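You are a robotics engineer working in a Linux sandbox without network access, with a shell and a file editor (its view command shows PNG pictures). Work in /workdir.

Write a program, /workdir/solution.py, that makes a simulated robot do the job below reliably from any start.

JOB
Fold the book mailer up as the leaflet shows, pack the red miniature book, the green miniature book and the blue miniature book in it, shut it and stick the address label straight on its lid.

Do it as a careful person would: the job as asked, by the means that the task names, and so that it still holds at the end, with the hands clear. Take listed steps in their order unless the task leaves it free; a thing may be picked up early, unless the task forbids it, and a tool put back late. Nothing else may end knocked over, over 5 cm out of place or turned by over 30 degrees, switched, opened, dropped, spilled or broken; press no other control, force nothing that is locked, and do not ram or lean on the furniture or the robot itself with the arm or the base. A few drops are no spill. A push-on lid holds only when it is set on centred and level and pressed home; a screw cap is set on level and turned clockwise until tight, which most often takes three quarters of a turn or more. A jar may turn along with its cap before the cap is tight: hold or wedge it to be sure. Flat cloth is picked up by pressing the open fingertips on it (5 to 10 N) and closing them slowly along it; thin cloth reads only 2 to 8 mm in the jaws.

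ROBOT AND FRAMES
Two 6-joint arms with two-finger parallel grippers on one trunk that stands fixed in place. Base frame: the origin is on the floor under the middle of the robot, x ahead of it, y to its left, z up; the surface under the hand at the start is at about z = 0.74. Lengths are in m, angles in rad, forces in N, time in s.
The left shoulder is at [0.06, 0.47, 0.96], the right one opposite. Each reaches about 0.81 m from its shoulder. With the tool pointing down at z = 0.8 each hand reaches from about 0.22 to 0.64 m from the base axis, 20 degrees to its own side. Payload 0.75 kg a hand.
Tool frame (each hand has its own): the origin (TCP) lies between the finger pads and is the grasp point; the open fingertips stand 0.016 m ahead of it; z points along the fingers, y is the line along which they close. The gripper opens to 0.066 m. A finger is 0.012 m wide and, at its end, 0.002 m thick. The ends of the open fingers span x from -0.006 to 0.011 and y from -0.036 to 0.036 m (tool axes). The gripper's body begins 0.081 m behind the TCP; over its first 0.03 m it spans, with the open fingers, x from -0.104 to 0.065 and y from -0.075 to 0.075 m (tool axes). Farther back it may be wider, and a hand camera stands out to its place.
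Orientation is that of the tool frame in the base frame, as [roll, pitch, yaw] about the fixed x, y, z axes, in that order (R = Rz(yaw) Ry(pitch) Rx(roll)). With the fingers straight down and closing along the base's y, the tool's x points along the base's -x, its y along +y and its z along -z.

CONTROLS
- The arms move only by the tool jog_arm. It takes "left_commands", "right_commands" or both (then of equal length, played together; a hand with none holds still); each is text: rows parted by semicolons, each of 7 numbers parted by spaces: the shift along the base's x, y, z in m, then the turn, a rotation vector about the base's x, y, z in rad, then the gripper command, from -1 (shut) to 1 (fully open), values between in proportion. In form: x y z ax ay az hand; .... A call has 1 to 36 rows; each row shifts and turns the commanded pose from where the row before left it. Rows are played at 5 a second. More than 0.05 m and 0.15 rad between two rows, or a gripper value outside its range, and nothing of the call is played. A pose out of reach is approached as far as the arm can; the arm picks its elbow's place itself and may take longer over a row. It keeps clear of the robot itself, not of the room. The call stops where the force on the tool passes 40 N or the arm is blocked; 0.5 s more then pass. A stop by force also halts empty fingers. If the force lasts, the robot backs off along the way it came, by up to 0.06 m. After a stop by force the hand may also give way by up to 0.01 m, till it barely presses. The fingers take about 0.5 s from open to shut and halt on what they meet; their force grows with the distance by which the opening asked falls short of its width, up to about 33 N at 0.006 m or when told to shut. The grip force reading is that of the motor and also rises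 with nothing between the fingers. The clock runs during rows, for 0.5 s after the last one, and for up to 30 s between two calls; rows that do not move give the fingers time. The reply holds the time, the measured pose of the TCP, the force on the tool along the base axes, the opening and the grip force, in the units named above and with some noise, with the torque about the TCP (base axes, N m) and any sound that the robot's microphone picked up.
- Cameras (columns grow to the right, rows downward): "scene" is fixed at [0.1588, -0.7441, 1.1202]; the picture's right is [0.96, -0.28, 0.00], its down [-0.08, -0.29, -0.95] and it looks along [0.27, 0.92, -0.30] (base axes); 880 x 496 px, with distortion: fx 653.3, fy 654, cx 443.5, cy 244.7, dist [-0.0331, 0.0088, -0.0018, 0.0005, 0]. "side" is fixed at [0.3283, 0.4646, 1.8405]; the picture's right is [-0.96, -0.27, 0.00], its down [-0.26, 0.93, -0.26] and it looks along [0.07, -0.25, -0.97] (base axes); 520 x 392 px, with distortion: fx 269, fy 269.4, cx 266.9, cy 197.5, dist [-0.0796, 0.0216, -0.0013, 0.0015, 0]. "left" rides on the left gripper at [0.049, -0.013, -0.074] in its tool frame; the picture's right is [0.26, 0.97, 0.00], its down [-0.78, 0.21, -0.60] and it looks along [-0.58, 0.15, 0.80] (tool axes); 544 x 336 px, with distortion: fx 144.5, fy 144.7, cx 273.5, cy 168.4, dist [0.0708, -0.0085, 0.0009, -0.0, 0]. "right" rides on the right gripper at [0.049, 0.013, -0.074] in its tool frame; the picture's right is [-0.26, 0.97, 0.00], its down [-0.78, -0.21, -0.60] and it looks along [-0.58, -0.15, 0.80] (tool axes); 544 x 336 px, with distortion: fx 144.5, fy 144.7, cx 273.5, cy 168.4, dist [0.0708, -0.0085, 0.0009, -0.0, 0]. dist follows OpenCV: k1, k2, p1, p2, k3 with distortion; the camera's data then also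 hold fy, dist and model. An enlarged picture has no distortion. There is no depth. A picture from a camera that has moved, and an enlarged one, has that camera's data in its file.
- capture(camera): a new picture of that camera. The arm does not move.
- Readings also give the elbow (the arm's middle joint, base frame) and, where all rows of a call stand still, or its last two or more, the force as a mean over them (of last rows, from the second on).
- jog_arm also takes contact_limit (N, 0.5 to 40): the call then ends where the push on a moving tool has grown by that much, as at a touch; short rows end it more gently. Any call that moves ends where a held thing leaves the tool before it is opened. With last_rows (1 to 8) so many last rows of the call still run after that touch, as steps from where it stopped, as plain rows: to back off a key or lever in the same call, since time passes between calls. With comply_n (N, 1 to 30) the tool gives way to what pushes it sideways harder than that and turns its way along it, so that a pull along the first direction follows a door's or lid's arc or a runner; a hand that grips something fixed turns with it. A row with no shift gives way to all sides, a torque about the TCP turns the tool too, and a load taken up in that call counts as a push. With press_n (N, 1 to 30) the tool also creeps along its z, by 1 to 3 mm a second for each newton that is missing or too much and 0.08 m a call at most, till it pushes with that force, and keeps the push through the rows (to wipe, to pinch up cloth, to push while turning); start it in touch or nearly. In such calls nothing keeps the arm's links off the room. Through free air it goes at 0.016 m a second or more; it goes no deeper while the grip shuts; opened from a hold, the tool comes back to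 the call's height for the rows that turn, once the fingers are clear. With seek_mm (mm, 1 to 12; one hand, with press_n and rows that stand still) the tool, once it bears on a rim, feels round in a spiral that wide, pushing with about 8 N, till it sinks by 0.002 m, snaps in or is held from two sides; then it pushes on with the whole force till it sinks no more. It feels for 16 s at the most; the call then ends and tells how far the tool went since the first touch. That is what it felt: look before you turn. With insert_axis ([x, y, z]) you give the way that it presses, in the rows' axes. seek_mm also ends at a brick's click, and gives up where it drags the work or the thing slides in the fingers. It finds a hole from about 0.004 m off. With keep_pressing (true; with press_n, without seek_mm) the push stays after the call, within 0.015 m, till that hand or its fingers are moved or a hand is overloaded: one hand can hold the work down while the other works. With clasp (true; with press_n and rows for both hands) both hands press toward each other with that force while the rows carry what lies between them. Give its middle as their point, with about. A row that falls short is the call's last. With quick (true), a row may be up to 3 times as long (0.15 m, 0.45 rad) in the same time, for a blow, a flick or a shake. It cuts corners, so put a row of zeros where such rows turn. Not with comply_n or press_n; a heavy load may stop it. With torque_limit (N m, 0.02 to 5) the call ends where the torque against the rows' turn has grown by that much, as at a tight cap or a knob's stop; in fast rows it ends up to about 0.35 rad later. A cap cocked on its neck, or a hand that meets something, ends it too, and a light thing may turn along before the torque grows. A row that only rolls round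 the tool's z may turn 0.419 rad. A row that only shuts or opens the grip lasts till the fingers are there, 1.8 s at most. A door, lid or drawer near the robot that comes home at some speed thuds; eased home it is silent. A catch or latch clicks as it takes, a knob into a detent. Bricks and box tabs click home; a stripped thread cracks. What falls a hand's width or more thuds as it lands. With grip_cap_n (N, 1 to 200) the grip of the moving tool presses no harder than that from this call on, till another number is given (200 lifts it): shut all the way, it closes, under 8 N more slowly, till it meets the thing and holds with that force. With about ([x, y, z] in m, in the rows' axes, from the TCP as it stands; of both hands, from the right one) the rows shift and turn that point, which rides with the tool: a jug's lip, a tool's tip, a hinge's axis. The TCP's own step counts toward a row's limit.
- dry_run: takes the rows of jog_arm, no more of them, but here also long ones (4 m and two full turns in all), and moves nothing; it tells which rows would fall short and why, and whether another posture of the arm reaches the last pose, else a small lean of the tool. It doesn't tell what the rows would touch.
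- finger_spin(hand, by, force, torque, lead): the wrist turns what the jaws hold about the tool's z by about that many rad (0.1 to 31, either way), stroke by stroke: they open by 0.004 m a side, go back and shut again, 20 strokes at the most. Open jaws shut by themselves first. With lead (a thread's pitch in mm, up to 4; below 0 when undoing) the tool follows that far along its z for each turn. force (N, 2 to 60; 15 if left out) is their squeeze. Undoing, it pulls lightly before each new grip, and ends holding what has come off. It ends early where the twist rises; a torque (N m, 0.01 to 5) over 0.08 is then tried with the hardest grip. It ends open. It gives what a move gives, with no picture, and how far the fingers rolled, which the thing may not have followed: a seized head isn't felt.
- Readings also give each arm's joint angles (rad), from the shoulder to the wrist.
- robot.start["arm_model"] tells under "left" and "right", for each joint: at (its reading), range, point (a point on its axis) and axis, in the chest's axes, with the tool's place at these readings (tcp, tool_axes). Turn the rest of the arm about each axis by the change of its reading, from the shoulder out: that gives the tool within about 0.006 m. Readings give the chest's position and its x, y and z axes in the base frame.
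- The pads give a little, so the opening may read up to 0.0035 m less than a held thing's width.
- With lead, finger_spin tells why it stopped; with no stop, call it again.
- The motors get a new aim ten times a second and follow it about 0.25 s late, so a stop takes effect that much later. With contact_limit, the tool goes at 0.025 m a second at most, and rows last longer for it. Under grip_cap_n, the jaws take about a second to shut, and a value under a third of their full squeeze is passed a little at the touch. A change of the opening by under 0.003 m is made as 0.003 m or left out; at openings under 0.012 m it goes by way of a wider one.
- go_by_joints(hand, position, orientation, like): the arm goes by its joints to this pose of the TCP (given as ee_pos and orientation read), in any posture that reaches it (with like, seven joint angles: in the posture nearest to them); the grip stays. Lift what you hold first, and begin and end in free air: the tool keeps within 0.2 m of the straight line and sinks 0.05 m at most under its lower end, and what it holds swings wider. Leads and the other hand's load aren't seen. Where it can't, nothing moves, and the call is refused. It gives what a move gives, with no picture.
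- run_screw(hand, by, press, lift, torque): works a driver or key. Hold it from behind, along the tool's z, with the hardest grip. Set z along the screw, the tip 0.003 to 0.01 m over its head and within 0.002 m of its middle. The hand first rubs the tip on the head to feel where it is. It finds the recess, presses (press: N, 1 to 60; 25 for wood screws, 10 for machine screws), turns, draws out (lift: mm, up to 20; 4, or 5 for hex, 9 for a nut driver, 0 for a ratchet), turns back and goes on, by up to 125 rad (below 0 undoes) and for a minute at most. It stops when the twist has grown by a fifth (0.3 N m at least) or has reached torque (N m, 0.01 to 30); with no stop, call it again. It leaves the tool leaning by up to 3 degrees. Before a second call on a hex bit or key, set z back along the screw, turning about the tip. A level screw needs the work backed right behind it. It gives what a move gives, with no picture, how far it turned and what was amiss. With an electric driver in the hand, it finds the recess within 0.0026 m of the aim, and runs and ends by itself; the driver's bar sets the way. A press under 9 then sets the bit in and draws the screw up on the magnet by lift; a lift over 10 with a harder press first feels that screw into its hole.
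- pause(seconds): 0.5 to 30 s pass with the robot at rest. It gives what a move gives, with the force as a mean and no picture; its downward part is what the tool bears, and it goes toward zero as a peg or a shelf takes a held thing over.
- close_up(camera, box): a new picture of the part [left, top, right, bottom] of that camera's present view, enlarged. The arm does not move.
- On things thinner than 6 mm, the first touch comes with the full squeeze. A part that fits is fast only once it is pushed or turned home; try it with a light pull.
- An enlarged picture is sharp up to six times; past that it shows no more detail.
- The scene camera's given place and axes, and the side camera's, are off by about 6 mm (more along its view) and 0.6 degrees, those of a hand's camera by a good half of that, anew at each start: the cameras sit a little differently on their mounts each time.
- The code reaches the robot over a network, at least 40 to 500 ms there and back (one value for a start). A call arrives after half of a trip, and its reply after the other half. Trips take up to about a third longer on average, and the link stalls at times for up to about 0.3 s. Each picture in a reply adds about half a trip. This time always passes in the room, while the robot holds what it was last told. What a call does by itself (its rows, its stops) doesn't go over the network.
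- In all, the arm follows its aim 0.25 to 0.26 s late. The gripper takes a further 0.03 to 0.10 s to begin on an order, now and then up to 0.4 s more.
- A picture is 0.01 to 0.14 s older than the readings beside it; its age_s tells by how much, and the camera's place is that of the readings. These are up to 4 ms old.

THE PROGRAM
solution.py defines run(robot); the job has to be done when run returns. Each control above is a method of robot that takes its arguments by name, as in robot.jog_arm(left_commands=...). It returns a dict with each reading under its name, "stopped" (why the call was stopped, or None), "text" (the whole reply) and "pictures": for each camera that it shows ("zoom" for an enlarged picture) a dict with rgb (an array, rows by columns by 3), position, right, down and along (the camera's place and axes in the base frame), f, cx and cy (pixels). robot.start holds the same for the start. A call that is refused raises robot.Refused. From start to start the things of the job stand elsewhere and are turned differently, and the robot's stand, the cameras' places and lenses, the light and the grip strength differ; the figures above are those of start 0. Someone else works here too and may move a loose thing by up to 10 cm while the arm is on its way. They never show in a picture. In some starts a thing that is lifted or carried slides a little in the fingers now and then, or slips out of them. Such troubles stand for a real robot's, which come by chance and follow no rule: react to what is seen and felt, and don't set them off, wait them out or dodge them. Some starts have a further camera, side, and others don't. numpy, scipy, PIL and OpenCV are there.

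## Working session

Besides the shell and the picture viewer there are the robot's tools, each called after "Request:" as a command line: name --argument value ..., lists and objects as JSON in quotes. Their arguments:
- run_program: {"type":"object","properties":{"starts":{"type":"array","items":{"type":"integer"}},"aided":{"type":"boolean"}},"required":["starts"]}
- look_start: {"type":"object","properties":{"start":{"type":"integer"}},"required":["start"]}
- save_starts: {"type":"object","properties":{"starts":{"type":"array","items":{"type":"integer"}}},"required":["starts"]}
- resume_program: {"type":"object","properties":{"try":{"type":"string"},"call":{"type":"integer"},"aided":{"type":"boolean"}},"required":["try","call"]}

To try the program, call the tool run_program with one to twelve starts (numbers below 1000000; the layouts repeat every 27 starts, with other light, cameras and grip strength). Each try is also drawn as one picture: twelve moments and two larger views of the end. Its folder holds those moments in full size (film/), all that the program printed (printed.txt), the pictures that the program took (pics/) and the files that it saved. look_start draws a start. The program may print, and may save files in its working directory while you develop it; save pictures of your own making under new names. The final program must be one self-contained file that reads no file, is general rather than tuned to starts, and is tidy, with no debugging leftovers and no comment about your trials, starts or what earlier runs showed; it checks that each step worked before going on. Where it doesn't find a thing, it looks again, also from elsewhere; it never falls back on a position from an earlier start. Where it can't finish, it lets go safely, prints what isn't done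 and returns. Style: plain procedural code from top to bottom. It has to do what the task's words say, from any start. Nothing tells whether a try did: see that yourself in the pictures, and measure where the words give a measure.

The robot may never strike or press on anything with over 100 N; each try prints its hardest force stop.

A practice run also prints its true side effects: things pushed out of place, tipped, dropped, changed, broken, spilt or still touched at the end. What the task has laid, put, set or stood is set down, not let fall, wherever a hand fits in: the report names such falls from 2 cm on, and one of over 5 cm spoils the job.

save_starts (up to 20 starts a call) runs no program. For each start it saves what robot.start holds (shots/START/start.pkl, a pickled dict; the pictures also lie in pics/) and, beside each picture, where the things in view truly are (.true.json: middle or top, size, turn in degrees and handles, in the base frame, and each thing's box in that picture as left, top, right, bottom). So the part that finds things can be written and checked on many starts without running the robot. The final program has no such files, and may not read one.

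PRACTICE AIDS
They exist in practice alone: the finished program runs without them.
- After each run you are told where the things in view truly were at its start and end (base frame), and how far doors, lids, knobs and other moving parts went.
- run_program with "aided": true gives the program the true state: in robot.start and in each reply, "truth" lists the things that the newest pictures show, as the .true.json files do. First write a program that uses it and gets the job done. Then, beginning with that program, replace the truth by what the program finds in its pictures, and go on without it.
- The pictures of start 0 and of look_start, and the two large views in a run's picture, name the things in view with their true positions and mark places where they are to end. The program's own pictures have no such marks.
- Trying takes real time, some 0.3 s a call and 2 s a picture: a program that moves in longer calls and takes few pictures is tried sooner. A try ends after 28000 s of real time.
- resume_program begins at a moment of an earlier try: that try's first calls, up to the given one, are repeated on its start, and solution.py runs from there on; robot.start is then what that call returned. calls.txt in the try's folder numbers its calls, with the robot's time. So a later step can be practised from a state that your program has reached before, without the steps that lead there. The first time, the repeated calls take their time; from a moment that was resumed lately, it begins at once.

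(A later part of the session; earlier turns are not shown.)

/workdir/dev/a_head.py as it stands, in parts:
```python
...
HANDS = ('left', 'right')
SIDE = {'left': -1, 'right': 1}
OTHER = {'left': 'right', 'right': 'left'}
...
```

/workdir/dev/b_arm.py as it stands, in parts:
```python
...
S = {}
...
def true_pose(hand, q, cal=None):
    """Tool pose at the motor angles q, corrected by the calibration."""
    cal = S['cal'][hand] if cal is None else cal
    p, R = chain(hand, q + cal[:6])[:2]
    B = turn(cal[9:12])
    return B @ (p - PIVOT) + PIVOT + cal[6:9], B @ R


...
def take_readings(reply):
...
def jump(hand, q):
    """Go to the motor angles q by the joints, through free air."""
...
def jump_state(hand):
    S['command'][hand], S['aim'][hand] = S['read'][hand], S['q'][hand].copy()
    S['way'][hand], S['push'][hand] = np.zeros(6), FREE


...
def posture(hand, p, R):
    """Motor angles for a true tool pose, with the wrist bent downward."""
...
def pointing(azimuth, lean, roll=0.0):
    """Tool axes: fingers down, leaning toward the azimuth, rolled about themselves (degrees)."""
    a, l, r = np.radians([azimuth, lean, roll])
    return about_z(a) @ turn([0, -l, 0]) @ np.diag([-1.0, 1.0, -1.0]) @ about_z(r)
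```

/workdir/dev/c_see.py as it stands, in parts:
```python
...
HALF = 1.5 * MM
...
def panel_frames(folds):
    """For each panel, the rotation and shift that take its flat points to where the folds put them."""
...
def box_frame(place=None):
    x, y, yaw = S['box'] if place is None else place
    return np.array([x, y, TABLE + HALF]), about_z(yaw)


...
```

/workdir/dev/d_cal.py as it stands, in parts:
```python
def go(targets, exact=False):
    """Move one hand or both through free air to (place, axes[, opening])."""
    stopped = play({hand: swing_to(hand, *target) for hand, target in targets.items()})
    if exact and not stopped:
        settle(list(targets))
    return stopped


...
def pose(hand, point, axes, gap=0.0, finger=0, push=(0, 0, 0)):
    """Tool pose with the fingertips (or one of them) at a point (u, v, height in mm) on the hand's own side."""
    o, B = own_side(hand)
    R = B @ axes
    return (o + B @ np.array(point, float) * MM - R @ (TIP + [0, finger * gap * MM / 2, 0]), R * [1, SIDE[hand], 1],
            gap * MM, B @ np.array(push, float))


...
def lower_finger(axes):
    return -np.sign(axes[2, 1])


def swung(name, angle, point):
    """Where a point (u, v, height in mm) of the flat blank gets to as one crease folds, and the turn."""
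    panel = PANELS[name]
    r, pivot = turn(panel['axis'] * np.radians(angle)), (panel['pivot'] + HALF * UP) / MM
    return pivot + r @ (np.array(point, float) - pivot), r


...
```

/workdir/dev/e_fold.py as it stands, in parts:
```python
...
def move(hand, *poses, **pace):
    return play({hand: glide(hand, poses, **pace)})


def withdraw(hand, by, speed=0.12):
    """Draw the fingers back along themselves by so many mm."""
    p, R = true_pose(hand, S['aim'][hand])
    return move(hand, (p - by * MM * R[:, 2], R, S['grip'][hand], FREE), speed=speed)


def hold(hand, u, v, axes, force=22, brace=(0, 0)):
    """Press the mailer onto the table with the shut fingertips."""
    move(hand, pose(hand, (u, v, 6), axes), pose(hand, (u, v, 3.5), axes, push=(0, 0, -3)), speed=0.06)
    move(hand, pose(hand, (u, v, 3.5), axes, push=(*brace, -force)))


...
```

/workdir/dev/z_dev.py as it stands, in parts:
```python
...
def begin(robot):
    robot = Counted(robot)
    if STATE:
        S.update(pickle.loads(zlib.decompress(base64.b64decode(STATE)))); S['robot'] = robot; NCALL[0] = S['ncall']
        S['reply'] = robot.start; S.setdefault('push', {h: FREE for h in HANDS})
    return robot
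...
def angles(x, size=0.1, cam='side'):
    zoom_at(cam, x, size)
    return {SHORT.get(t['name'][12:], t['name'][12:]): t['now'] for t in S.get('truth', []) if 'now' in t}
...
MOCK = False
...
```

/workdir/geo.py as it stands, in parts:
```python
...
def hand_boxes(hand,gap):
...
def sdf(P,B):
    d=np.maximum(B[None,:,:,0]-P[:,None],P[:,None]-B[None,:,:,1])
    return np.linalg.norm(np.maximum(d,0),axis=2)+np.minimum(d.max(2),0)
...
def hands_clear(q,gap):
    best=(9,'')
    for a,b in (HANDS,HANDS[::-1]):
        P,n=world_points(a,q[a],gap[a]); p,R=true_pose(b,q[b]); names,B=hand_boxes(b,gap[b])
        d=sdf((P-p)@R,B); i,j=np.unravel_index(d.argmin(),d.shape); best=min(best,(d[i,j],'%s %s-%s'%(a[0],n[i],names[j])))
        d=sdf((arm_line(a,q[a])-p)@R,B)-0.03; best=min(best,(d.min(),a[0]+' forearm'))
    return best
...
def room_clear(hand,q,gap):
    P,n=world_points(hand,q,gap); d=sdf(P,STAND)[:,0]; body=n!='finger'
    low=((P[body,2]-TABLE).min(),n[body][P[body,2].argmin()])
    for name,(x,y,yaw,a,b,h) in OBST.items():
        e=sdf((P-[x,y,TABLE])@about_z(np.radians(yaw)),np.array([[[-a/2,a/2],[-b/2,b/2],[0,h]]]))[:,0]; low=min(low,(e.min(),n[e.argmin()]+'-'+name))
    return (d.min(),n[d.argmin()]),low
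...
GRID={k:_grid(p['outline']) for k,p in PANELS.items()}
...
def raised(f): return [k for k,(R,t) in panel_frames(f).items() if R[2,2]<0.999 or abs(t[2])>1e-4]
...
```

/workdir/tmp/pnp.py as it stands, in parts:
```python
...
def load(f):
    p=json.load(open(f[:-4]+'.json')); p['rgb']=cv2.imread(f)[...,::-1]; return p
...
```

```bash
cd /workdir && cat dev/c_see.py dev/z_dev.py; cat runs/026_start15/printed.txt | tail -20; cat runs/027_start15/printed.txt | tail -20
```

```text
# ---------------------------------------------------------------- the mailer's shape

HALF = 1.5 * MM


def make_panels():
    """The die-cut's panels, flat: u to the right, v toward the lid, in the card's middle plane."""
    panels = {}

    def add(name, parent, pivot, axis, outline):
        panels[name] = dict(parent=parent, pivot=np.array([*pivot, 0]) * MM, axis=np.array(axis, float),
                            outline=np.array(outline, float) * MM)

    def mirrored(half):
        return half + [(-u, v) for u, v in half[::-1]]

    notch = [(10.8 * np.cos(a), -114.3 + 11 * np.sin(a)) for a in np.radians([0, 30, 60, 88])]
    corner = [(64.3 + 23 * np.sin(a), 248 + 23 * np.cos(a)) for a in np.radians([0, 22.5, 45, 67.5, 90])]
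    add('base', None, (0, 0), (0, 0, 1), mirrored([(103.2, 51.5), (103.2, -51.5)]))
    add('front', 'base', (0, -51.5), (-1, 0, 0), mirrored([(100.2, -51.5), (100.2, -114.3)] + notch))
    add('back', 'base', (0, 51.5), (1, 0, 0), mirrored([(100.2, 114.6), (100.2, 51.5)]))
    add('lid', 'back', (0, 114.6), (1, 0, 0), mirrored([(92.3, 214.3), (92.3, 114.6)]))
    add('tuck', 'lid', (0, 214.3), (1, 0, 0), mirrored(corner + [(87.3, 214.3)]))
    ear = [(100, 112.6), (122.8, 111), (147.3, 96.7), (147.3, 59.3), (143.4, 55), (100, 54.2)]
    for side, s in SIDE.items():
        for name, parent, outline in [
                ('back ear', 'back', ear),
                ('front ear', 'front', [(u, -v) for u, v in ear[::-1]]),
                ('outer', 'base', [(103.2, 51.5), (110, 52.9), (166.4, 52.9), (166.4, -52.9), (110, -52.9), (103.2, -51.5)]),
                ('top', side + ' outer', [(166.4, 48.7), (173.1, 48.7), (173.1, -48.7), (166.4, -48.7)]),
                ('inner', side + ' top', [(173.1, 48.6), (234.2, 45.7), (234.2, -45.7), (173.1, -48.6)]),
                ('wing', 'lid', [(92.1, 207.8), (146, 188.8), (146, 160), (138.4, 148), (128.5, 135), (118.6, 126.3),
                                 (110.2, 121.4), (100.2, 118.2), (92.1, 117.4)])]:
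            add(side + ' ' + name, parent, (s * outline[0][0], 0), (0, -s, 0), [(s * u, v) for u, v in outline][::s])
    return panels


PANELS = make_panels()


def panel_frames(folds):
    """For each panel, the rotation and shift that take its flat points to where the folds put them."""
    frames = {}
    for name, panel in PANELS.items():
        R, t = frames.get(panel['parent'], (np.eye(3), np.zeros(3)))
        r = turn(panel['axis'] * np.radians(folds.get(name, 0.0)))
        frames[name] = (R @ r, t + R @ (panel['pivot'] - r @ panel['pivot']))
    return frames


def flat_outline():
    """Points along the flat blank's upper outer edge, with their outward normals."""
    points, normals = [], []
    shapes = [(p['outline'] / MM).astype('f4') for p in PANELS.values()]
    for shape in shapes:
        for a, b in zip(shape, np.roll(shape, -1, 0)):
            n = max(1, int(np.linalg.norm(b - a) / 3))
            out = unit([a[1] - b[1], b[0] - a[0]])
            for f in (np.arange(n) + 0.5) / n:
                x = a + f * (b - a)
                if all(cv2.pointPolygonTest(other, tuple(x + 4 * out), False) < 0 for other in shapes):
                    points.append([*x * MM, HALF])
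                    normals.append([*out, 0])
    return np.array(points), np.array(normals)


OUTLINE = flat_outline()

# ---------------------------------------------------------------- cameras


def pixels(pic, c):
    """Pixels of points given in the camera's axes."""
    x = c[..., :2] / np.maximum(c[..., 2:], 1e-3)
    if 'dist' in pic:
        k1, k2, p1, p2, _ = pic['dist']
        a, b = x[..., 0], x[..., 1]
        r2 = np.minimum(a * a + b * b, 5)
        k = 1 + k1 * r2 + k2 * r2 * r2
        x = np.stack([a * k + 2 * p1 * a * b + p2 * (r2 + 2 * a * a), b * k + p1 * (r2 + 2 * b * b) + 2 * p2 * a * b], -1)
    return x * [pic['f'], pic.get('fy', pic['f'])] + [pic['cx'], pic['cy']]


def given_pose(pic):
    U, _, V = np.linalg.svd(np.array([pic['right'], pic['down'], pic['along']]).T)
    return np.array(pic['position'], float), U @ V


def camera_pose(pic, cal=None):
    """Where the camera truly was, by the calibration."""
    name = pic['camera']
    cal = S['cal'][name] if cal is None else cal
    if name not in HANDS:
        p, R = given_pose(pic)
        return p + cal[:3], turn(cal[3:]) @ R
    p, R = true_pose(name, pic['q'], cal)
    offset, axes = S['mount'][name]
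    return p + R @ (offset + cal[12:15]), R @ turn(cal[15:18]) @ axes


def start_cameras(start):
    S['mount'] = {}
    for name, pic in start['pictures'].items():
        pic['camera'] = name
        if name in HANDS:
            p, R = given_pose(pic)
            P, Q = S['read'][name]
            S['mount'][name] = (Q.T @ (p - P), Q.T @ R)
            pic['q'] = S['q'][name]
        else:
            S['cal'][name] = np.zeros(6)


def look(name, box=None):
    if box is None:
        pic = S['robot'].capture(camera=name)['pictures'][name]
    else:
        pic = S['robot'].close_up(camera=name, box=[int(x) for x in box])['pictures']['zoom']
    pic['camera'] = name
    if name in HANDS:
        p, R = given_pose(pic)
        offset, axes = S['mount'][name]
        q = solve(name, p - R @ axes.T @ offset, R @ axes.T, S['q'][name])
        pic['q'] = S['q'][name] if q is None else q
    return pic


def sample(image, xy, outside=0.0):
    return map_coordinates(image, [xy[..., 1], xy[..., 0]], order=1, mode='constant', cval=outside)


def from_above(pic, image, x, y, z, outside=0.0):
    """The image's values at the level points (x, y, z)."""
    p, R = camera_pose(pic)
    c = (np.stack([x, y, np.full_like(x, z)], -1) - p) @ R
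    return np.where(c[..., 2] > 0.35 * np.linalg.norm(c, axis=-1), sample(image, pixels(pic, c), outside), outside)

# ---------------------------------------------------------------- finding the flat blank


def blank_guess(pics):
    """Place and turn of the flat blank, by matching its silhouette on the table."""
    cell = 4 * MM
    x, y = np.meshgrid(np.arange(-0.1, 0.85, cell), np.arange(-0.55, 0.65, cell))
    total = np.zeros(x.shape, 'f4')
    for pic in pics:
        rgb = cv2.GaussianBlur(pic['rgb'].astype('f4'), (0, 0), 1)
        warm = (rgb[..., 0] - rgb[..., 1]) / (rgb[..., 0] + rgb[..., 1] + 20)
        score = np.clip((warm - 0.035) / 0.04, -1, 1) * np.clip((rgb.max(2) - 35) / 30, 0, 1)
        total += from_above(pic, score, x, y, TABLE + 2 * HALF)
    best = (-np.inf, None)
    size = 75
    for yaw in np.radians(np.arange(-180, 180, 3)):
        shape = np.zeros((2 * size + 1, 2 * size + 1), 'u1')
        for panel in PANELS.values():
            corners = panel['outline'] @ about_z(yaw)[:2, :2].T / cell + size
            cv2.fillPoly(shape, [np.round(corners * 16).astype('i4')], 1, shift=4)
        template = 2.0 * shape - cv2.dilate(shape, np.ones((13, 13)))
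        _, value, _, at = cv2.minMaxLoc(cv2.matchTemplate(total, template.astype('f4'), cv2.TM_CCORR))
        if value > best[0]:
            best = (value, np.array([x[0, at[0] + size], y[at[1] + size, 0], yaw]))
    return best[1]


def box_frame(place=None):
    x, y, yaw = S['box'] if place is None else place
    return np.array([x, y, TABLE + HALF]), about_z(yaw)


def fit_blank(pic, p, R, reach):
    """The camera's pose over the flat blank from its outline: pose, information matrix, points used."""
    rgb = cv2.GaussianBlur(pic['rgb'].astype('f4'), (0, 0), 0.7)
    card = rgb[..., 0] - 0.4 * (rgb[..., 1] + rgb[..., 2])
    dark = cv2.dilate(cv2.erode((rgb.max(2) < 38).astype('u1'), np.ones((5, 5))), np.ones((9, 9))).astype('f4')
    points, normals = OUTLINE
    rows = np.arange(len(points))
    if reach > 0:
        warm = np.clip((rgb[..., 0] - rgb[..., 1]) / (rgb[..., 0] + rgb[..., 1] + 20) / 0.04 - 0.9, -1, 1) * (1 - dark)
        warm = cv2.GaussianBlur(warm, (0, 0), pic['f'] / 100)
        pairs = np.stack([points - 8 * MM * normals, points + 8 * MM * normals])[:, ::3] - p
        grid = np.radians(np.arange(-reach, reach + 0.1, 1.5))
        swings = Rotation.from_rotvec(np.stack(np.meshgrid(grid, grid, grid), -1).reshape(-1, 3)).as_matrix()
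        c = pairs[:, None] @ (swings @ R)
        values = sample(warm, pixels(pic, c)) * (c[..., 2] > 0.02)
        R = swings[(values[0] - values[1]).sum(1).argmax()] @ R
    moved = np.zeros(6)
    prior = np.diag([1 / 0.01 ** 2] * 3 + [1 / 0.03 ** 2] * 3)
    for span in (12, 10, 8, 7, 5, 4, 3, 3):
        c = (points - p) @ R
        x = pixels(pic, c)
        along = unit(pixels(pic, c + cross(normals, UP) @ R * MM) - x + 1e-9)
        across = along[:, ::-1] * [-1, 1]
        across *= np.sign(((pixels(pic, c + normals @ R * MM) - x) * across).sum(1))[:, None]
        steps = np.arange(-span - 1, span + 1.1, 0.5)
        line = x[:, None] + steps[None, :, None] * across[:, None]
        profile = sample(card, line, np.nan)
        drop = np.nan_to_num(profile[:, :-2] - profile[:, 2:]) * (1 - sample(dark, line[:, 1:-1], 1))
        i = drop[:, 1:-1].argmax(1) + 1
        a, b, d = drop[rows, i - 1], drop[rows, i], drop[rows, i + 1]
        miss = steps[i + 1] + 0.5 * np.clip(0.5 * (a - d) / (a - 2 * b + d - 1e-6), -1, 1)
        good = (b > 6) & (c[:, 2] > 0.02) & (c[:, 2] > 0.4 * np.linalg.norm(c, axis=1))
        J = np.stack([((pixels(pic, (points - p - e[:3]) @ (turn(e[3:]) @ R)) - x) * across).sum(1) / 1e-5
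                      for e in np.eye(6) * 1e-5], 1)
        step = np.zeros(6)
        for scale in (1, 0.7, 0.5, 0.35, 0.25, 0.2, 0.2):
            w = good / (1 + ((miss - J @ step) / (span * scale)) ** 2) ** 2
            step = np.linalg.solve((J.T * w) @ J + prior * span / 3, (J.T * w) @ miss - prior @ moved * span / 3)
        moved += step
        p, R = p + step[:3], turn(step[3:]) @ R
    return dict(pic=pic, p=p, R=R, info=(J.T * w) @ J, used=int((w > 0.3).sum()), seen=int(good.sum()))


def sight_blank(pic, place, reach):
    """Fit the flat blank in a picture, starting from its supposed place."""
    o, B = box_frame(place)
    p, R = camera_pose(pic)
    return fit_blank(pic, B.T @ (p - o), B.T @ R, reach)


ARM_SPREAD = np.r_[np.radians([0.6, 0.5, 0.6, 2.5, 2.0, 2.0]), [4 * MM] * 3, np.radians([0.25, 0.25, 0.4]),
                   [4 * MM] * 3, np.radians([0.3] * 3)]
FIXED_SPREAD = np.r_[[8 * MM] * 3, np.radians([0.6] * 3)]


def calibrate(sights):
    """Adjust the arms', the cameras' and the blank's places to all sights; returns each sight's misfit."""
    names = list(S['cal'])
    spread = np.concatenate([ARM_SPREAD if n in HANDS else FIXED_SPREAD for n in names])
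    cuts = np.cumsum([len(S['cal'][n]) for n in names])[:-1]
    floor = np.diag([0.4 * MM] * 3 + [np.radians(0.08)] * 3) ** 2
    weights = [np.linalg.cholesky(np.linalg.inv(np.linalg.inv(s['info'] + np.eye(6)) + floor)).T for s in sights]

    def misfits(x):
        cal = dict(zip(names, np.split(x[3:] * spread, cuts)))
        o, B = box_frame(x[:3] * 0.01)
        out = []
        for sight, weight in zip(sights, weights):
            p, R = camera_pose(sight['pic'], cal[sight['pic']['camera']])
            out.append(weight @ np.r_[sight['p'] - B.T @ (p - o), turn_of(sight['R'] @ R.T @ B)])
        return np.array(out)

    def residuals(x):
        m = misfits(x)
        size = np.linalg.norm(m, axis=1, keepdims=True) + 1e-9
        return np.r_[(m * np.sqrt(np.log1p((size / 5) ** 2)) * 5 / size).ravel(), x[3:]]

    x = np.r_[S['box'] / 0.01, np.concatenate([S['cal'][n] for n in names]) / spread]
    x = least_squares(lambda x: np.r_[misfits(x).ravel(), x[3:]], x, method='lm', xtol=1e-4, max_nfev=400).x
    if np.linalg.norm(misfits(x), axis=1).max() > 5:
        x = least_squares(residuals, x, method='lm', xtol=1e-4, max_nfev=1500).x
    S['box'] = x[:3] * 0.01
    S['cal'].update(zip(names, np.split(x[3:] * spread, cuts)))
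    return np.linalg.norm(misfits(x), axis=1)


import pickle, base64, time, zlib
np.set_printoptions(precision=1, suppress=True, linewidth=200)
NCALL = [0]
class Counted:
    def __init__(self, robot): self.r = robot; self.start = robot.start; self.Refused = robot.Refused
    def __getattr__(self, name):
        f = getattr(self.r, name)
        def call(**kw):
            NCALL[0] += 1
            out = f(**kw)
            if out.get('truth'): S['truth'] = out['truth']
            t = [l for l in out['text'].split('\n') if 'sound' in l or 'click' in l or 'heard' in l]
            if t: print('   SOUND', NCALL[0], t)
            return out
        return call
def checkpoint(name):
    d = {k: v for k, v in S.items() if k not in ('robot', 'sights', 'reply', 'truth')}
    d['ncall'] = NCALL[0]
    pickle.dump(d, open('ck_%s.pkl' % name, 'wb')); print('CK', name, 'call', NCALL[0], 't', S['reply']['clock'])
def begin(robot):
    robot = Counted(robot)
    if STATE:
        S.update(pickle.loads(zlib.decompress(base64.b64decode(STATE)))); S['robot'] = robot; NCALL[0] = S['ncall']
        S['reply'] = robot.start; S.setdefault('push', {h: FREE for h in HANDS})
    return robot
SHORT = {'front wall': 'F', 'back wall': 'B', 'lid': 'L', 'right front ear': 'RFe', 'right back ear': 'RBe', 'left front ear': 'LFe', 'left back ear': 'LBe',
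         'right outer wall': 'Ro', 'right wall top': 'Rt', 'right inner wall': 'Ri', 'left outer wall': 'Lo', 'left wall top': 'Lt', 'left inner wall': 'Li', 'right lid wing': 'Rw', 'left lid wing': 'Lw'}
def truth():
    o = []
    for t in S.get('truth', []):
        if 'now' in t and abs(t['now']) > 0.15: o.append('%s=%.1f' % (SHORT.get(t['name'][12:], t['name'][12:]), t['now']))
        if t['name'] == 'book mailer': o.append('box %s %d t%d' % (','.join('%d' % round(x * 1000) for x in t['centre']), t['yaw'], t['tilt']))
    return ' '.join(sorted(o))
def zoom_at(name, x, size=0.12):
    o, B = box_frame(); pic = S['pic0'][name]
    if name in HANDS: pic = dict(pic, q=S['q'][name])
    p, R = camera_pose(pic); c = (o + B @ (np.array(x) * MM) - p) @ R; m = pixels(pic, c); w = size * pic['f'] / c[2]; h = w * pic['size'][0] / pic['size'][1]
    w = min(w, pic['size'][1] / 2 - 1); h = min(h, pic['size'][0] / 2 - 1)
    m = np.clip(m, [w, h], [pic['size'][1] - w, pic['size'][0] - h])
    return look(name, [m[0] - w, m[1] - h, m[0] + w, m[1] + h])
def keep_pics(start):
    S['pic0'] = {n: dict({k: v for k, v in p.items() if k != 'rgb'}, size=p['rgb'].shape) for n, p in start['pictures'].items()}
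def rep(tag, h, f=0, pic=None):
    if pic: zoom_at(*pic)
    B = box_frame()[1]
    print(tag, tip(h, f), 'F', -B.T @ S['reply'][h + '_wrist_force'], 'felt', B.T @ felt(h), truth() if pic else '')
def angles(x, size=0.1, cam='side'):
    zoom_at(cam, x, size)
    return {SHORT.get(t['name'][12:], t['name'][12:]): t['now'] for t in S.get('truth', []) if 'now' in t}
def dry(targets):
    cmds = {}
    for h, poses in targets.items():
        p0, R0 = S['command'][h]; rows = []; q = S['aim'][h]
        for t in poses:
            q = posture(h, t[0], t[1]); p, R = chain(h, q)[:2]
            rows.append(' '.join('%.5f' % x for x in [*(p - p0), *turn_of(R @ R0.T), 2 * t[2] / OPEN - 1])); p0, R0 = p, R
        cmds[h + '_commands'] = ';'.join(rows)
    return S['robot'].dry_run(**cmds)
MOCK = False

LOCAL={'front':(0,-82.9),'back':(0,83.1),'lid':(0,164.5),'base':(0,0)}
for _n,_s in SIDE.items(): LOCAL.update({_n+' outer':(135*_s,0),_n+' top':(169.8*_s,0),_n+' inner':(203.9*_s,0),_n+' wing':(115.4*_s,164.3),_n+' front ear':(122.5*_s,-81.6),_n+' back ear':(122.5*_s,81.6)})
def pname(t): return t['name'][12:].replace(' wall top',' top').replace(' wall','').replace('lid wing','wing') or 'base'
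def true_state():
    T=[t for t in S.get('truth',[]) if t['name'].startswith('book mailer') and 'centre' in t]
    f=dict(S['folds']); f.update({pname(t):t['now'] for t in T if 'now' in t and pname(t) in PANELS}); F=panel_frames(f)
    T=[t for t in T if pname(t) in LOCAL]
    if len(T)<3: return S['box'],f
    A=np.array([(F[pname(t)][0]@np.r_[LOCAL[pname(t)],0]*MM+F[pname(t)][1])[:2] for t in T]); Bq=np.array([t['centre'][:2] for t in T])
    a,b=A-A.mean(0),Bq-Bq.mean(0); yaw=np.arctan2((a[:,0]*b[:,1]-a[:,1]*b[:,0]).sum(),(a*b).sum())
    return np.r_[Bq.mean(0)-about_z(yaw)[:2,:2]@A.mean(0),yaw],f
def short(f): return ' '.join('%s=%.1f'%(''.join(w[0] for w in k.split()).upper(),v) for k,v in sorted(f.items()) if abs(v)>0.25)
def cheat(*cams,tag=''):
    if MOCK: return
    got={}
    for c in ('side',)+cams:
        pic=zoom_at(c,(0,30,40),0.3) if c=='side' else look(c)
        got.update({t['name']:t for t in S['truth']}); S['truth']=list(got.values())
        if c!='side': SHOTS.append((pic,len(SHOTS)))
    S['box'],S['folds']=true_state()
    for k,(pic,i) in enumerate(SHOTS):
        if not isinstance(i,tuple): SHOTS[k]=(pic,(S['box'],S['folds']))
    if SHOTS: pickle.dump(SHOTS,open('shots.pkl','wb'))
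    print(' ',tag,short(S['folds']),'|',(S['box']*[1000,1000,57.296]))
SHOTS=[]
def assume(**f):
    S['folds'].update({k.replace('_',' '):v for k,v in f.items()})
  low B=66.7 L=4.6 RW=11.8 | [331.3  38.9 -89.2]
    follow 104 104 [-3.7 -8.5 -3.2]
    follow 104 110.8 [-5.5 -4.6 -3.6]
    follow 104 114.7 [-6.7 -0.6 -3.3]
  104 B=97.4 L=2.2 RW=11.9 | [328.2  38.  -91.4]
  back B=71.4 L=2.2 RW=11.9 | [328.1  38.  -91.4]
    follow 109 109 [ -3.6 -15.5  -5.1]
    follow 109 121.3 [-8.4 -6.2  1. ]
    follow 109 125.6 [-8.5 -5.1  1.2]
    follow 109 128.9 [-8.9 -5.   1.8]
    follow 109 132.1 [-11.    4.1  12.1]
  109 B=99.2 L=-3.4 RW=11.9 | [ 316.7   38.1 -100. ]
  back B=77.6 L=0.7 RW=11.9 | [ 316.7   37.9 -100. ]
    follow 114 114 [ -0.8 -24.  -10.3]
    follow 114 133.7 [ -4.8 -12.1   6.9]
stopped: right hand out of reach, approached as far as the arm can: row 1 (row 1: the arm would meet the robot's body; short by 0.005 m and 0.0 rad)
  114 B=100.3 L=-6.4 RW=11.8 | [ 311.1   38.7 -105.1]
  back B=98.7 L=-2.9 RW=11.8 | [ 310.1   39.  -106.1]
  off B=52.0 L=-2.9 RW=11.4 | [ 308.5   39.3 -107.4]
CK back call 82 t 110.6
  held RW=5.9 | [340.3  34.1 -90.6]
  up B=69.0 L=8.1 RW=9.9 | [340.3  34.  -90.7]
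  back B=27.6 L=0.4 RW=9.4 | [340.5  34.  -90.6]
CK back call 52 t 79.8
    slid [array([132. ,  -0.8,   3.5]), array([131.7,   1. ,   2.4])]
  slid B=27.6 LT=0.3 L=0.4 RW=9.4 | [397.2  37.  -91. ]
CK slid call 62 t 94.5
    hold [-12.6  10.9   5.2][-12.9  11.    4.3]
  held B=26.6 LT=0.3 RW=9.4 | [397.1  36.9 -91.1]
    touch [  27.6 -112.4   -1.3]
stopped: right hand out of reach, approached as far as the arm can: row 1 (row 1: the arm would meet the other arm; short by 0.005 m and 0.0 rad)
  False B=26.6 LT=0.3 RW=9.4 | [397.2  36.8 -91. ]
stopped: right hand out of reach, approached as far as the arm can: row 1 (row 1: the arm would meet the other arm; short by 0.031 m and 0.052 rad)
  rest B=26.6 F=0.3 LT=0.3 RW=9.4 | [397.3  36.9 -91.1]
stopped: stopped in row 3 (left hand): the force on the tool passed its limit at 40 N (the readings are from after the stop); the commanded pose is now the measured one
    follow 56 56 [ 6.7 -7.8 -7.4]
  second B=26.8 LT=0.3 RW=9.4 | [401.3  39.  -91.2]
  rest B=26.8 LT=0.3 RW=9.4 | [401.3  39.  -91.2]
  front B=26.8 LT=0.3 RW=9.3 | [401.2  39.  -91.2]
CK front call 86 t 127.0
```

```bash
cd /workdir && cat geo.py mock.py build.py lib.py && cat tmp/s1.py && tail -3 runs/028_start15/calls.txt | cut -c1-200
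```

```text
# hand geometry + clearances (dev only); needs lib.py exec'd
import itertools
def hand_boxes(hand,gap):
    g=gap/MM/2; cy=13*SIDE[hand]
    b={'rail':(-20,20,-77,77,-98,-73),'plate':(-33,33,-77,77,-98,-92),'cam':(44,65,cy-12,cy+12,-90,-68),'camarm':(20,60,cy-6,cy+6,-100,-85),
       'mount':(-112,-35,-25,25,-135,-96),'body':(-35,33,-40,40,-165,-98),'wrist':(-25,25,-32,32,-225,-165)}
    for s in (-1,1):
        for k,(z0,z1) in enumerate(((8,17),(0,8),(-10,0),(-20,-10),(-32,-20),(-45,-32),(-73,-45))):
            d=16-z0; y0,y1=g+0.087*(16-z1),g+min(26,1.5+0.466*d)
            b['f%d%d'%(s,k)]=(max(-27,-1.3-0.42*d),min(28,8.7+0.32*d),*sorted((s*y0,s*y1)),z0,z1)
    return list(b),np.array(list(b.values())).reshape(-1,3,2)*MM
def finger_points(gap):
    g=gap/MM/2; P=[]
    for s in (-1,1):
        for z in np.r_[17,np.arange(14,-73,-3.)]:
            d=17-z
            for x in np.linspace(max(-27,-1.3-0.42*d),min(28,8.7+0.32*d),3):
                P+=[(x,s*(g+0.087*d),z),(x,s*(g+min(26,1.5+0.466*d)),z)]
    return np.array(P)*MM
_G=np.array([c for c in itertools.product((0,.25,.5,.75,1),repeat=3) if sum(x in(0,1) for x in c)>=2])
def hand_points(hand,gap):
    names,B=hand_boxes(hand,gap); k=[i for i,n in enumerate(names) if n[0]!='f']
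    P=(B[k,None,:,0]+_G[None]*(B[k,None,:,1]-B[k,None,:,0])).reshape(-1,3); F=finger_points(gap)
    return np.r_[P,F],np.array([names[i] for i in k for _ in _G]+['finger']*len(F))
def sdf(P,B):
    d=np.maximum(B[None,:,:,0]-P[:,None],P[:,None]-B[None,:,:,1])
    return np.linalg.norm(np.maximum(d,0),axis=2)+np.minimum(d.max(2),0)
def world_points(hand,q,gap):
    p,R=true_pose(hand,q); P,n=hand_points(hand,gap); return p+P@R.T,n
def arm_line(hand,q):
    pts=chain(hand,q)[2]; return pts[2]+np.linspace(0,1,12)[:,None]*(pts[4]-pts[2])
def hands_clear(q,gap):
    best=(9,'')
    for a,b in (HANDS,HANDS[::-1]):
        P,n=world_points(a,q[a],gap[a]); p,R=true_pose(b,q[b]); names,B=hand_boxes(b,gap[b])
        d=sdf((P-p)@R,B); i,j=np.unravel_index(d.argmin(),d.shape); best=min(best,(d[i,j],'%s %s-%s'%(a[0],n[i],names[j])))
        d=sdf((arm_line(a,q[a])-p)@R,B)-0.03; best=min(best,(d.min(),a[0]+' forearm'))
    return best
OBST={'feeder':(.395,-.266,-94,.12,.135,.076),'board':(.572,.448,7,.12,.32,.028)}
STAND=np.array([[[-.5,.17],[-.7,.7],[0,.83]]])
def room_clear(hand,q,gap):
    P,n=world_points(hand,q,gap); d=sdf(P,STAND)[:,0]; body=n!='finger'
    low=((P[body,2]-TABLE).min(),n[body][P[body,2].argmin()])
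    for name,(x,y,yaw,a,b,h) in OBST.items():
        e=sdf((P-[x,y,TABLE])@about_z(np.radians(yaw)),np.array([[[-a/2,a/2],[-b/2,b/2],[0,h]]]))[:,0]; low=min(low,(e.min(),n[e.argmin()]+'-'+name))
    return (d.min(),n[d.argmin()]),low
def _grid(O):
    x,y=np.meshgrid(np.arange(O[:,0].min(),O[:,0].max(),.007),np.arange(O[:,1].min(),O[:,1].max(),.007)); P=np.c_[x.ravel(),y.ravel()]
    P=P[[cv2.pointPolygonTest((O/MM).astype('f4'),tuple(p/MM),False)>0 for p in P]]
    E=[a+(b-a)*f for a,b in zip(O,np.roll(O,-1,0)) for f in np.arange(0,1,.005/np.linalg.norm(b-a))]
    P=np.r_[P,E]; return np.c_[P,0*P[:,0]]
GRID={k:_grid(p['outline']) for k,p in PANELS.items()}
def panel_clear(hand,q,gap,folds,only=None):
    """per panel: (distance of fingers, distance of body)"""
    p,Q=true_pose(hand,q); names,Bx=hand_boxes(hand,gap); fin=np.array([n[0]=='f' for n in names]); o,B=box_frame(); out={}
    for name,(R,t) in panel_frames(folds).items():
        if only is not None and name not in only: continue
        d=sdf(((GRID[name]@R.T+t)@B.T+o-p)@Q,Bx).min(0)-HALF; out[name]=(d[fin].min(),d[~fin].min())
    return out
def raised(f): return [k for k,(R,t) in panel_frames(f).items() if R[2,2]<0.999 or abs(t[2])>1e-4]
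def draw(q,gap,folds,views=((-60,25),(-90,0),(0,0),(-90,89)),size=300,scale=700,centre=(0,0,.07)):
    o,B=box_frame(); faces=[]
    for name,(R,t) in panel_frames(folds).items():
        O=PANELS[name]['outline']; faces.append((np.c_[O,0*O[:,0]]@R.T+t,(110,170,215),0))
    for h in q:
        p,R=true_pose(h,q[h]); names,Bx=hand_boxes(h,gap[h]); col=(200,120,60) if h=='left' else (80,80,200)
        for b in Bx:
            for ax in range(3):
                for s in (0,1):
                    i,j=[k for k in range(3) if k!=ax]; C=np.zeros((4,3)); C[:,ax]=b[ax,s]; C[:,i]=b[i,[0,1,1,0]]; C[:,j]=b[j,[0,0,1,1]]
                    faces.append(((p+C@R.T-o)@B,col,1))
    ims=[]
    for az,el in views:
        a,e=np.radians([az,el]); w=np.array([np.cos(a)*np.cos(e),np.sin(a)*np.cos(e),np.sin(e)]); r=np.array([-np.sin(a),np.cos(a),0]); u=np.cross(w,r)
        im=np.full((size,size,3),255,'u1')
        for F,col,k in sorted(faces,key=lambda f:(f[0]@w).mean()):
            X=np.round((np.c_[(F-centre)@r,-(F-centre)@u]*scale+size/2)*8).astype('i4'); ov=im.copy(); cv2.fillPoly(ov,[X],col,cv2.LINE_AA,3); im=cv2.addWeighted(ov,.55,im,.45,0); cv2.polylines(im,[X],True,(40,40,40),1,cv2.LINE_AA,3)
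        ims.append(im)
    return np.hstack(ims)
def reach(hand,t):
    p,R=t[:2]; d=np.linalg.norm(p-0.2*R[:,2]-S['model'][hand]['point'][1])
    try: q=np.degrees(posture(hand,p,R)).round().astype(int).tolist()
    except Trouble: q=None
    return '%.3f %s'%(d,q)
def search(hand,gen,score,n=400,top=6,seed=0):
    rng=np.random.default_rng(seed); out=[]
    def ev(x):
        t=gen(*x)
        try: q=posture(hand,*t[:2])
        except Trouble: return None
        if np.linalg.norm(t[0]-0.2*t[1][:,2]-S['model'][hand]['point'][1])>0.585 or q[4]<0.3 or abs(q[5])>2.8: return None
        a,b=room_clear(hand,q,t[2]); return min(score(q,t[2]),a[0]-0.012,b[0]+0.01),q
    lo,hi=np.array(gen.range,float).T
    for i in range(n):
        x=rng.uniform(lo,hi) if i<n*.6 or not out else np.clip(sorted(out,key=lambda o:-o[0])[rng.integers(min(5,len(out)))][1]+rng.normal(size=len(lo))*(hi-lo)*.07,lo,hi)
        r=ev(x.round())
        if r: out.append((r[0],x.round(),r[1]))
    for s,x,q in sorted(out,key=lambda o:-o[0])[:top]: print('%.0f'%(s*1000),x.astype(int).tolist(),np.degrees(q).round().astype(int).tolist())
def clear_of(hand,q,gap,foldsets,skip=()):
    return min(min(v) for f in foldsets for k,v in panel_clear(hand,q,gap,f,raised(f)).items() if k not in skip)
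def versus(hand,q,gap,others):
    return min(hands_clear({hand:q,OTHER[hand]:posture(OTHER[hand],*t[:2])},{hand:gap,OTHER[hand]:t[2]})[0] for t in others)
# python3 mock.py : runs solution.py kinematically; reports reach, wrist conditioning, clearances for each play()
import sys,traceback
G={'__name__':'sol'}; exec(compile(open('solution.py').read(),'solution.py','exec'),G); exec(open('geo.py').read(),G); globals().update(G)
FR=[]; V='-v' in sys.argv
def line():
    f=[x for x in traceback.extract_stack() if x.filename=='solution.py' and x.name not in('go','mv','<lambda>','move','settle')]
    return '%s:%d'%(f[-1].name,f[-1].lineno)
def fplay(tracks,**o):
    n=max(len(r) for r in tracks.values()); w={}
    def low(k,v): w[k]=min(w.get(k,(9,'')),v)
    for k in range(n):
        for h,rows in tracks.items():
            q,gap,push=rows[min(k,len(rows)-1)]
            low('jump '+h,(-np.abs(q-S['aim'][h]).max(),'')); low('wrist '+h,(abs(q[4]),''))
            S['aim'][h]=q; S['q'][h]=q.copy(); S['grip'][h]=gap; S['push'][h]=push; S['command'][h]=S['read'][h]=chain(h,q)[:2]; S['reply'][h+'_finger_gap']=gap
            if k%2==0 or k==n-1:
                a,b=room_clear(h,q,gap); low('stand '+h,a); low('table '+h,b)
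        if k==n-1 and S.get('folds'):
            for h in HANDS:
                for name,v in panel_clear(h,S['q'][h],S['grip'][h],S['folds']).items(): low('card '+h,(v[1],name))
        if k%2==0 or k==n-1: low('hands',min(hands_clear(S['q'],S['grip']),hands_clear({h:S['q'][h]+levers(h,S['q'][h])@S['push'][h]/STIFFNESS for h in HANDS},S['grip'])))
    lim={'jump':-0.3,'wrist':0.25,'stand':0.025,'table':0.008,'hands':0.02,'card':0.006}
    bad=['%s %d %s'%(k,v[0]*(57.3 if k[0] in 'jw' else 1000),v[1]) for k,v in w.items() if v[0]<lim[k.split()[0]]]
    S['reply']['clock']+=n*0.2+0.8
    if bad or V: print(len(FR),line(),n,'; '.join(bad),*([h[0]+str(np.degrees(S['q'][h]).round().astype(int).tolist()) for h in tracks] if V else []))
    FR.append((line(),dict(S['q']),dict(S['grip']),dict(S.get('folds',{})),S['box'].copy()))
def fjump(h,q): S['aim'][h]=q; S['q'][h]=q.copy(); S['command'][h]=S['read'][h]=chain(h,q)[:2]
class Any(dict):
    def __missing__(s,k): return np.zeros(3) if 'force' in k and 'wrist' in k or 'moment' in k else 50.0
class Rb:
    start=Any(); Refused=Exception
    def __getattr__(s,n): return lambda **k: Any(text='',stopped=None)
G.update(play=fplay,jump=fjump,settle=lambda *a,**k:None,look=lambda *a,**k:None,zoom_at=lambda *a,**k:None,angles=lambda *a,**k:Any(),checkpoint=lambda *a:None,MOCK=True)
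if '-q' in sys.argv: G['print']=lambda *a,**k:None
try: G['run'](Rb())
except Exception: traceback.print_exc(limit=-3)
print('time',S['reply']['clock']-50)
pick=[int(a) for a in sys.argv[1:] if a.lstrip('-').isdigit()]
if pick:
    ims=[]
    for i in pick:
        S['box']=FR[i][4]; ims.append(draw(*FR[i][1:4]))
    cv2.imwrite('tmp/a.png',np.vstack(ims))
import sys,glob,base64,zlib,re
# build.py exp.py [checkpoint.pkl]
parts=[open(f).read() for f in sorted(glob.glob('dev/[a-y]_*.py'))]
st=''
if len(sys.argv)>2:
    import pickle
    st=base64.b64encode(zlib.compress(open(sys.argv[2],'rb').read())).decode(); print('resume call',pickle.load(open(sys.argv[2],'rb'))['ncall'])
src=''.join(parts)+open('dev/z_dev.py').read()+'\nSTATE=%r\n'%st+open(sys.argv[1]).read()
compile(src,'solution.py','exec'); open('solution.py','w').write(src)
import glob
for _f in sorted(glob.glob('/workdir/dev/[a-y]_*.py')): exec(compile(open(_f).read(),_f,'exec'))
import pickle
np.set_printoptions(precision=1,suppress=True,linewidth=200)
exec(open('/workdir/geo.py').read())
exec(open('lib.py').read())
S.update(pickle.load(open('runs/008_start15/ck_cal.pkl','rb')))
S['box']=np.array([.40,.04,np.radians(-90)])
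import sys
h=sys.argv[1]; w=OTHER[h]
for roll in (-90,):
  W=[]
  for a,lean,gap,r in ((0,12,36,114.5),(30,12,36,114.5),(60,40,36,104)):
    A=pointing(90,lean,roll); x,_=swung('front',a,(25,-r,0)); t=pose(w,x,A,gap,lower_finger(A)); W.append(t)
  def gen(u,v,az,lean,roll): return pose(h,(u,v,4),pointing(az,lean,roll))
  F=[dict(back=55,front=60)]
  Q=[(posture(w,*t[:2]),t[2]) for t in W]
  for r in ((-180,-60),(-60,60),(60,180)):
    gen.range=[(-25,-5),(-10,35),(150,240),(10,46),r]
    search(h,gen,lambda q,g:min(clear_of(h,q,0,F),0.04-abs(q[3])*0.005,*[hands_clear({h:q,w:a},{h:0,w:b})[0] for a,b in Q[1:]]),n=200,top=2)
109 199.9 s close_up
110 202.8 s jog_arm
111 203.1 s close_up
```

```bash
cd /workdir && cat > exp/e16.py <<'E'
def run(robot):
    robot=begin(robot); S['folds']={'left wing':90}
    if not MOCK:
        take_readings(robot.start)
        for h in HANDS: jump_state(h)
    else:
        jump('left',posture('left',*pose('left',(245,-25,5),pointing(180,25,90))[:2])); jump('right',posture('right',*pose('right',(60,-10,3),pointing(150,22,90))[:2]))
    S['grip']={'left':.03,'right':0}
    hand,holder='left','right'
    hold(holder,60,-10,pointing(150,22,90))
    withdraw(hand,100)
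    A=pointing(140,14,40)
    go({hand:pose(hand,(62,174,90),A)[:3]},True)
    def arc(a): return pose(hand,swung('right wing',a,(140,174,9))[0],A)
    get=lambda:angles((-120,174,20))['Lw']
    move(hand,arc(118)); print(get())
    for low in (85,70,50,30,10):
        move(hand,*[arc(x) for x in np.linspace(118,low,8)],speed=0.08); a=get()
        move(hand,*[arc(x) for x in np.linspace(low,118,8)],speed=0.08); print('wing',low,a,'->',get())
E
python3 build.py exp/e16.py runs/008_start15/ck_cal.pkl && python3 mock.py -q
```

```text
resume call 21
time 34.200000000000045
```

Request:
resume_program --try "028_start15" --call 111 --aided true

```text
start 15: the program ran to its end; ended at 248 s after 29 calls; force stops 1, the hardest at 43 N; side effects: parcel is still touched; picture: runs/029_start15/film.png
truly, at the start (base frame, m): book mailer middle [0.338, 0.037, 0.741], turned -91.0 degrees; miniature book middle [0.586, 0.341, 0.76], turned 4.0 degrees; book mailer inside top [0.342, 0.036, 0.743], turned -91.0 degrees; miniature book middle [0.572, 0.448, 0.76], turned 7.0 degrees; miniature book middle [0.559, 0.555, 0.76], turned 10.0 degrees; address label middle [0.358, -0.263, 0.815], turned -94.0 degrees; book mailer back wall middle [0.422, 0.036, 0.741], turned to -0.0 degrees (shut 90.0, open 0.0); book mailer right outer wall middle [0.337, -0.098, 0.741], turned to -0.0 degrees (shut 90.0, open 0.0); book mailer front wall middle [0.256, 0.037, 0.741], turned to 0.0 degrees (shut 90.0, open 0.0); book mailer right back ear middle [0.419, -0.087, 0.741], turned to 0.0 degrees (shut 90.0, open 0.0); book mailer right front ear middle [0.256, -0.085, 0.741], turned to -0.0 degrees (shut 90.0, open 0.0); book mailer right wall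 top middle [0.337, -0.133, 0.741], turned to -0.0 degrees (shut 90.0, open 0.0); book mailer lid middle [0.503, 0.035, 0.741], turned to -0.0 degrees (shut 90.0, open 0.0); book mailer right inner wall middle [0.336, -0.167, 0.741], turned to -0.0 degrees (shut 90.0, open 0.0); book mailer right lid wing middle [0.502, -0.08, 0.741], turned to 0.0 degrees (shut 90.0, open 0.0); book mailer left outer wall middle [0.34, 0.172, 0.741], turned to -0.0 degrees (shut 90.0, open 0.0)
truly, at the end (base frame, m): book mailer middle [0.338, 0.036, 0.741], turned -90.0 degrees; miniature book middle [0.586, 0.341, 0.76], turned 4.0 degrees; book mailer inside top [0.342, 0.036, 0.743], turned -90.0 degrees; miniature book middle [0.572, 0.448, 0.76], turned 7.0 degrees; miniature book middle [0.559, 0.555, 0.76], turned 10.0 degrees; address label middle [0.358, -0.263, 0.815], turned -94.0 degrees; book mailer left lid wing middle [0.502, 0.145, 0.758], turned to 46.4 degrees (shut 90.0, open 0.0); book mailer right outer wall middle [0.338, -0.099, 0.742], turned to 0.0 degrees (shut 90.0, open 0.0); book mailer lid middle [0.502, 0.037, 0.741], turned to 0.0 degrees (shut 90.0, open 0.0); book mailer right front ear middle [0.257, -0.086, 0.742], turned to 0.0 degrees (shut 90.0, open 0.0); book mailer front wall middle [0.255, 0.036, 0.742], turned to 0.0 degrees (shut 90.0, open 0.0); book mailer right wall top middle [0.338, -0.133, 0.742], turned to -0.0 degrees (shut 90.0, open 0.0); book mailer tuck flap middle [0.58, 0.037, 0.742], turned to 0.1 degrees (shut 90.0, open 0.0); book mailer right back ear middle [0.42, -0.086, 0.742], turned to 0.1 degrees (shut 90.0, open 0.0); book mailer back wall middle [0.421, 0.037, 0.741], turned to -0.0 degrees (shut 90.0, open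 0.0); book mailer left back ear middle [0.419, 0.159, 0.742], turned to 0.0 degrees (shut 90.0, open 0.0)
truly, parts that move: book mailer back wall turns from 90 (shut) to 0 (open) degrees: -0 at the start, -0 to -0 on the way, -0 at the end; book mailer right outer wall turns from 90 (shut) to 0 (open) degrees: -0 at the start, -0 to -0 on the way, 0 at the end; book mailer front wall turns from 90 (shut) to 0 (open) degrees: 0 at the start, 0 to 0 on the way, 0 at the end; book mailer right back ear turns from 90 (shut) to 0 (open) degrees: 0 at the start, 0 to 0.1 on the way, 0.1 at the end; book mailer right front ear turns from 90 (shut) to 0 (open) degrees: -0 at the start, -0 to -0 on the way, 0 at the end; book mailer right wall top turns from 90 (shut) to 0 (open) degrees: -0 at the start, -0 to -0 on the way, -0 at the end; book mailer lid turns from 90 (shut) to 0 (open) degrees: -0 at the start, -0 to -0 on the way, 0 at the end; book mailer right inner wall turns from 90 (shut) to 0 (open) degrees: -0 at the start, -0 to -0 on the way, -0 at the end
stopped: stopped in row 4 (right hand): the force on the tool passed its limit at 43 N (the readings are from after the stop); the commanded pose is now the measured one
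84.2
wing 85 84.2 -> 84.2
wing 70 75.0 -> 75.0
wing 50 56.1 -> 66.2
wing 30 34.6 -> 62.0
wing 10 18.9 -> 46.4
```

```bash
cd /workdir
sed -i "s/add('base', None, (0, 0), (0, 0, 1), /add('base', None, (0, 51.5), (-1, 0, 0), /" dev/c_see.py
cat >> geo.py <<'E'
def parts_clear(hand,q,gap,folds,finger=0,touch=()):
    """least clearance (m, what) to the card; the working finger (0: both) may touch the named panels"""
    p,Q=true_pose(hand,q); names,Bx=hand_boxes(hand,gap); o,B=box_frame(); best=(9,'')
    work=np.array([n[0]=='f' and (finger==0 or (n[1]=='-')==(finger*SIDE[hand]<0)) for n in names]); fin=np.array([n[0]=='f' for n in names]); up=raised(folds)
    for name,(R,t) in panel_frames(folds).items():
        d=sdf(((GRID[name]@R.T+t)@B.T+o-p)@Q,Bx).min(0)-HALF
        if name in touch: d[work]=9
        if name not in up: d[fin]=9
        best=min(best,(d.min(),names[d.argmin()]+'/'+name))
    return best
def own(hand,f):
    sw=(lambda k:k) if hand=='right' else (lambda k:k.replace('right','X').replace('left','right').replace('X','left'))
    return {sw(k):v for k,v in f.items()} if isinstance(f,dict) else [sw(k) for k in f]
def rate(hand,steps,other=None):
    """steps: (pose, folds, finger, touch) in own-side names; other: pose(s) of the other hand"""
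    worst=(9,''); q=None; oq=[(posture(OTHER[hand],*t[:2]),t[2]) for t in other or []]
    for k,(t,f,fin,touch) in enumerate(steps):
        try: q=posture(hand,*t[:2])
        except Trouble: return (-1,'reach %d'%k),None
        a,b=room_clear(hand,q,t[2]); c=parts_clear(hand,q,t[2],own(hand,f),fin,own(hand,touch))
        L=[(a[0]-0.015,'stand '+a[1]),(b[0],'low '+b[1]),c,(0.6-np.linalg.norm(t[0]-0.2*t[1][:,2]-S['model'][hand]['point'][1]),'far'),((q[4]-0.25)*0.15,'wrist'),((2.95-abs(q[5]))*0.1,'twist'),((1.75-abs(q[3]))*0.1,'roll')]
        for qq,g in oq: d=hands_clear({hand:q,OTHER[hand]:qq},{hand:t[2],OTHER[hand]:g}); L.append((d[0]-0.015,d[1]))
        m=min(L); worst=min(worst,(m[0],'%s @%d'%(m[1],k)))
    return worst,q
def best(hands,gen,ranges,n=250,top=3,seed=0,other=None):
    rng=np.random.default_rng(seed); lo,hi=np.array(ranges,float).T; out=[]
    for i in range(n):
        x=rng.uniform(lo,hi) if i<n*.35 else np.clip(out[rng.integers(min(4,len(out)))][1]+rng.normal(size=len(lo))*(hi-lo)*(.12 if i<n*.7 else .05),lo,hi)
        x=x.round(); w=(9,'')
        for h in hands:
            r,q=rate(h,gen(h,*x),other(OTHER[h]) if other else None); w=min(w,(r[0],h[0]+' '+r[1]))
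            if out and len(out)>4 and w[0]<out[4][0][0]: break
        out.append((w,x)); out.sort(key=lambda o:-o[0][0])
    for w,x in out[:top]: print('%.0f'%(w[0]*1000),w[1],x.astype(int).tolist())
    return out[0][1]
E
cat > tmp/s2.py <<'E'
exec(open('lib.py').read())
S.update(pickle.load(open('runs/008_start15/ck_cal.pkl','rb')))
S['box']=np.array([.345,.03,np.radians(-90)])
import sys
what=sys.argv[1]
if what=='e':
    def gen(h,u,a0,l0,r0,a1,l1,r1):
        out=[]
        for a,f,pt in ((38,0,(u,-115,28)),(75,.35,None),(120,.7,None),(172,1,None)):
            A=pointing(a0+f*(a1-a0),l0+f*(l1-l0),r0+f*(r1-r0)); x=pt or swung('front',a,(u,-101,0))[0]
            out.append((pose(h,x,A,66,1),dict(front=a,back=90),1,['front']))
        return out
    best(HANDS,gen,[(20,70),(130,190),(20,55),(-80,10),(120,180),(25,55),(-110,-20)])
if what=='c':
    def gen(h,u,az,lean,roll):
        A=pointing(az,lean,roll); f=lower_finger(A)
        return [(pose(h,(u,-122,28),A,66,f),dict(base=22,back=22),f,['front']),(pose(h,(u,-88,28),A,66,f),dict(base=22,back=22),f,['front']),(pose(h,(u,-88,28),A,66,f),dict(front=44,back=33),f,['front']),(pose(h,(u,-68,45),A,66,f),dict(front=72,back=33),f,['front'])]
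    H=lambda h:[pose(h,(30,20,3),pointing(150,28,-20)),pose(h,(30,96,3),pointing(150,28,-20))]
    best(HANDS,gen,[(30,75),(100,185),(15,50),(-100,0)],other=H)
E
(python3 tmp/s2.py e > tmp/o1 &  python3 tmp/s2.py c > tmp/o2; wait); cat tmp/o1 tmp/o2
```

```text
-3 l f14/lid @3 [24, 148, 20, -18, 120, 36, -20]
-3 r f-14/lid @3 [20, 155, 20, -12, 120, 34, -20]
-3 r f-14/lid @3 [21, 151, 20, -20, 120, 35, -21]
-3 r f-10/front @0 [30, 185, 40, -16]
-3 r f-10/front @0 [30, 185, 40, -16]
-3 r f-10/front @0 [30, 185, 40, -16]
```

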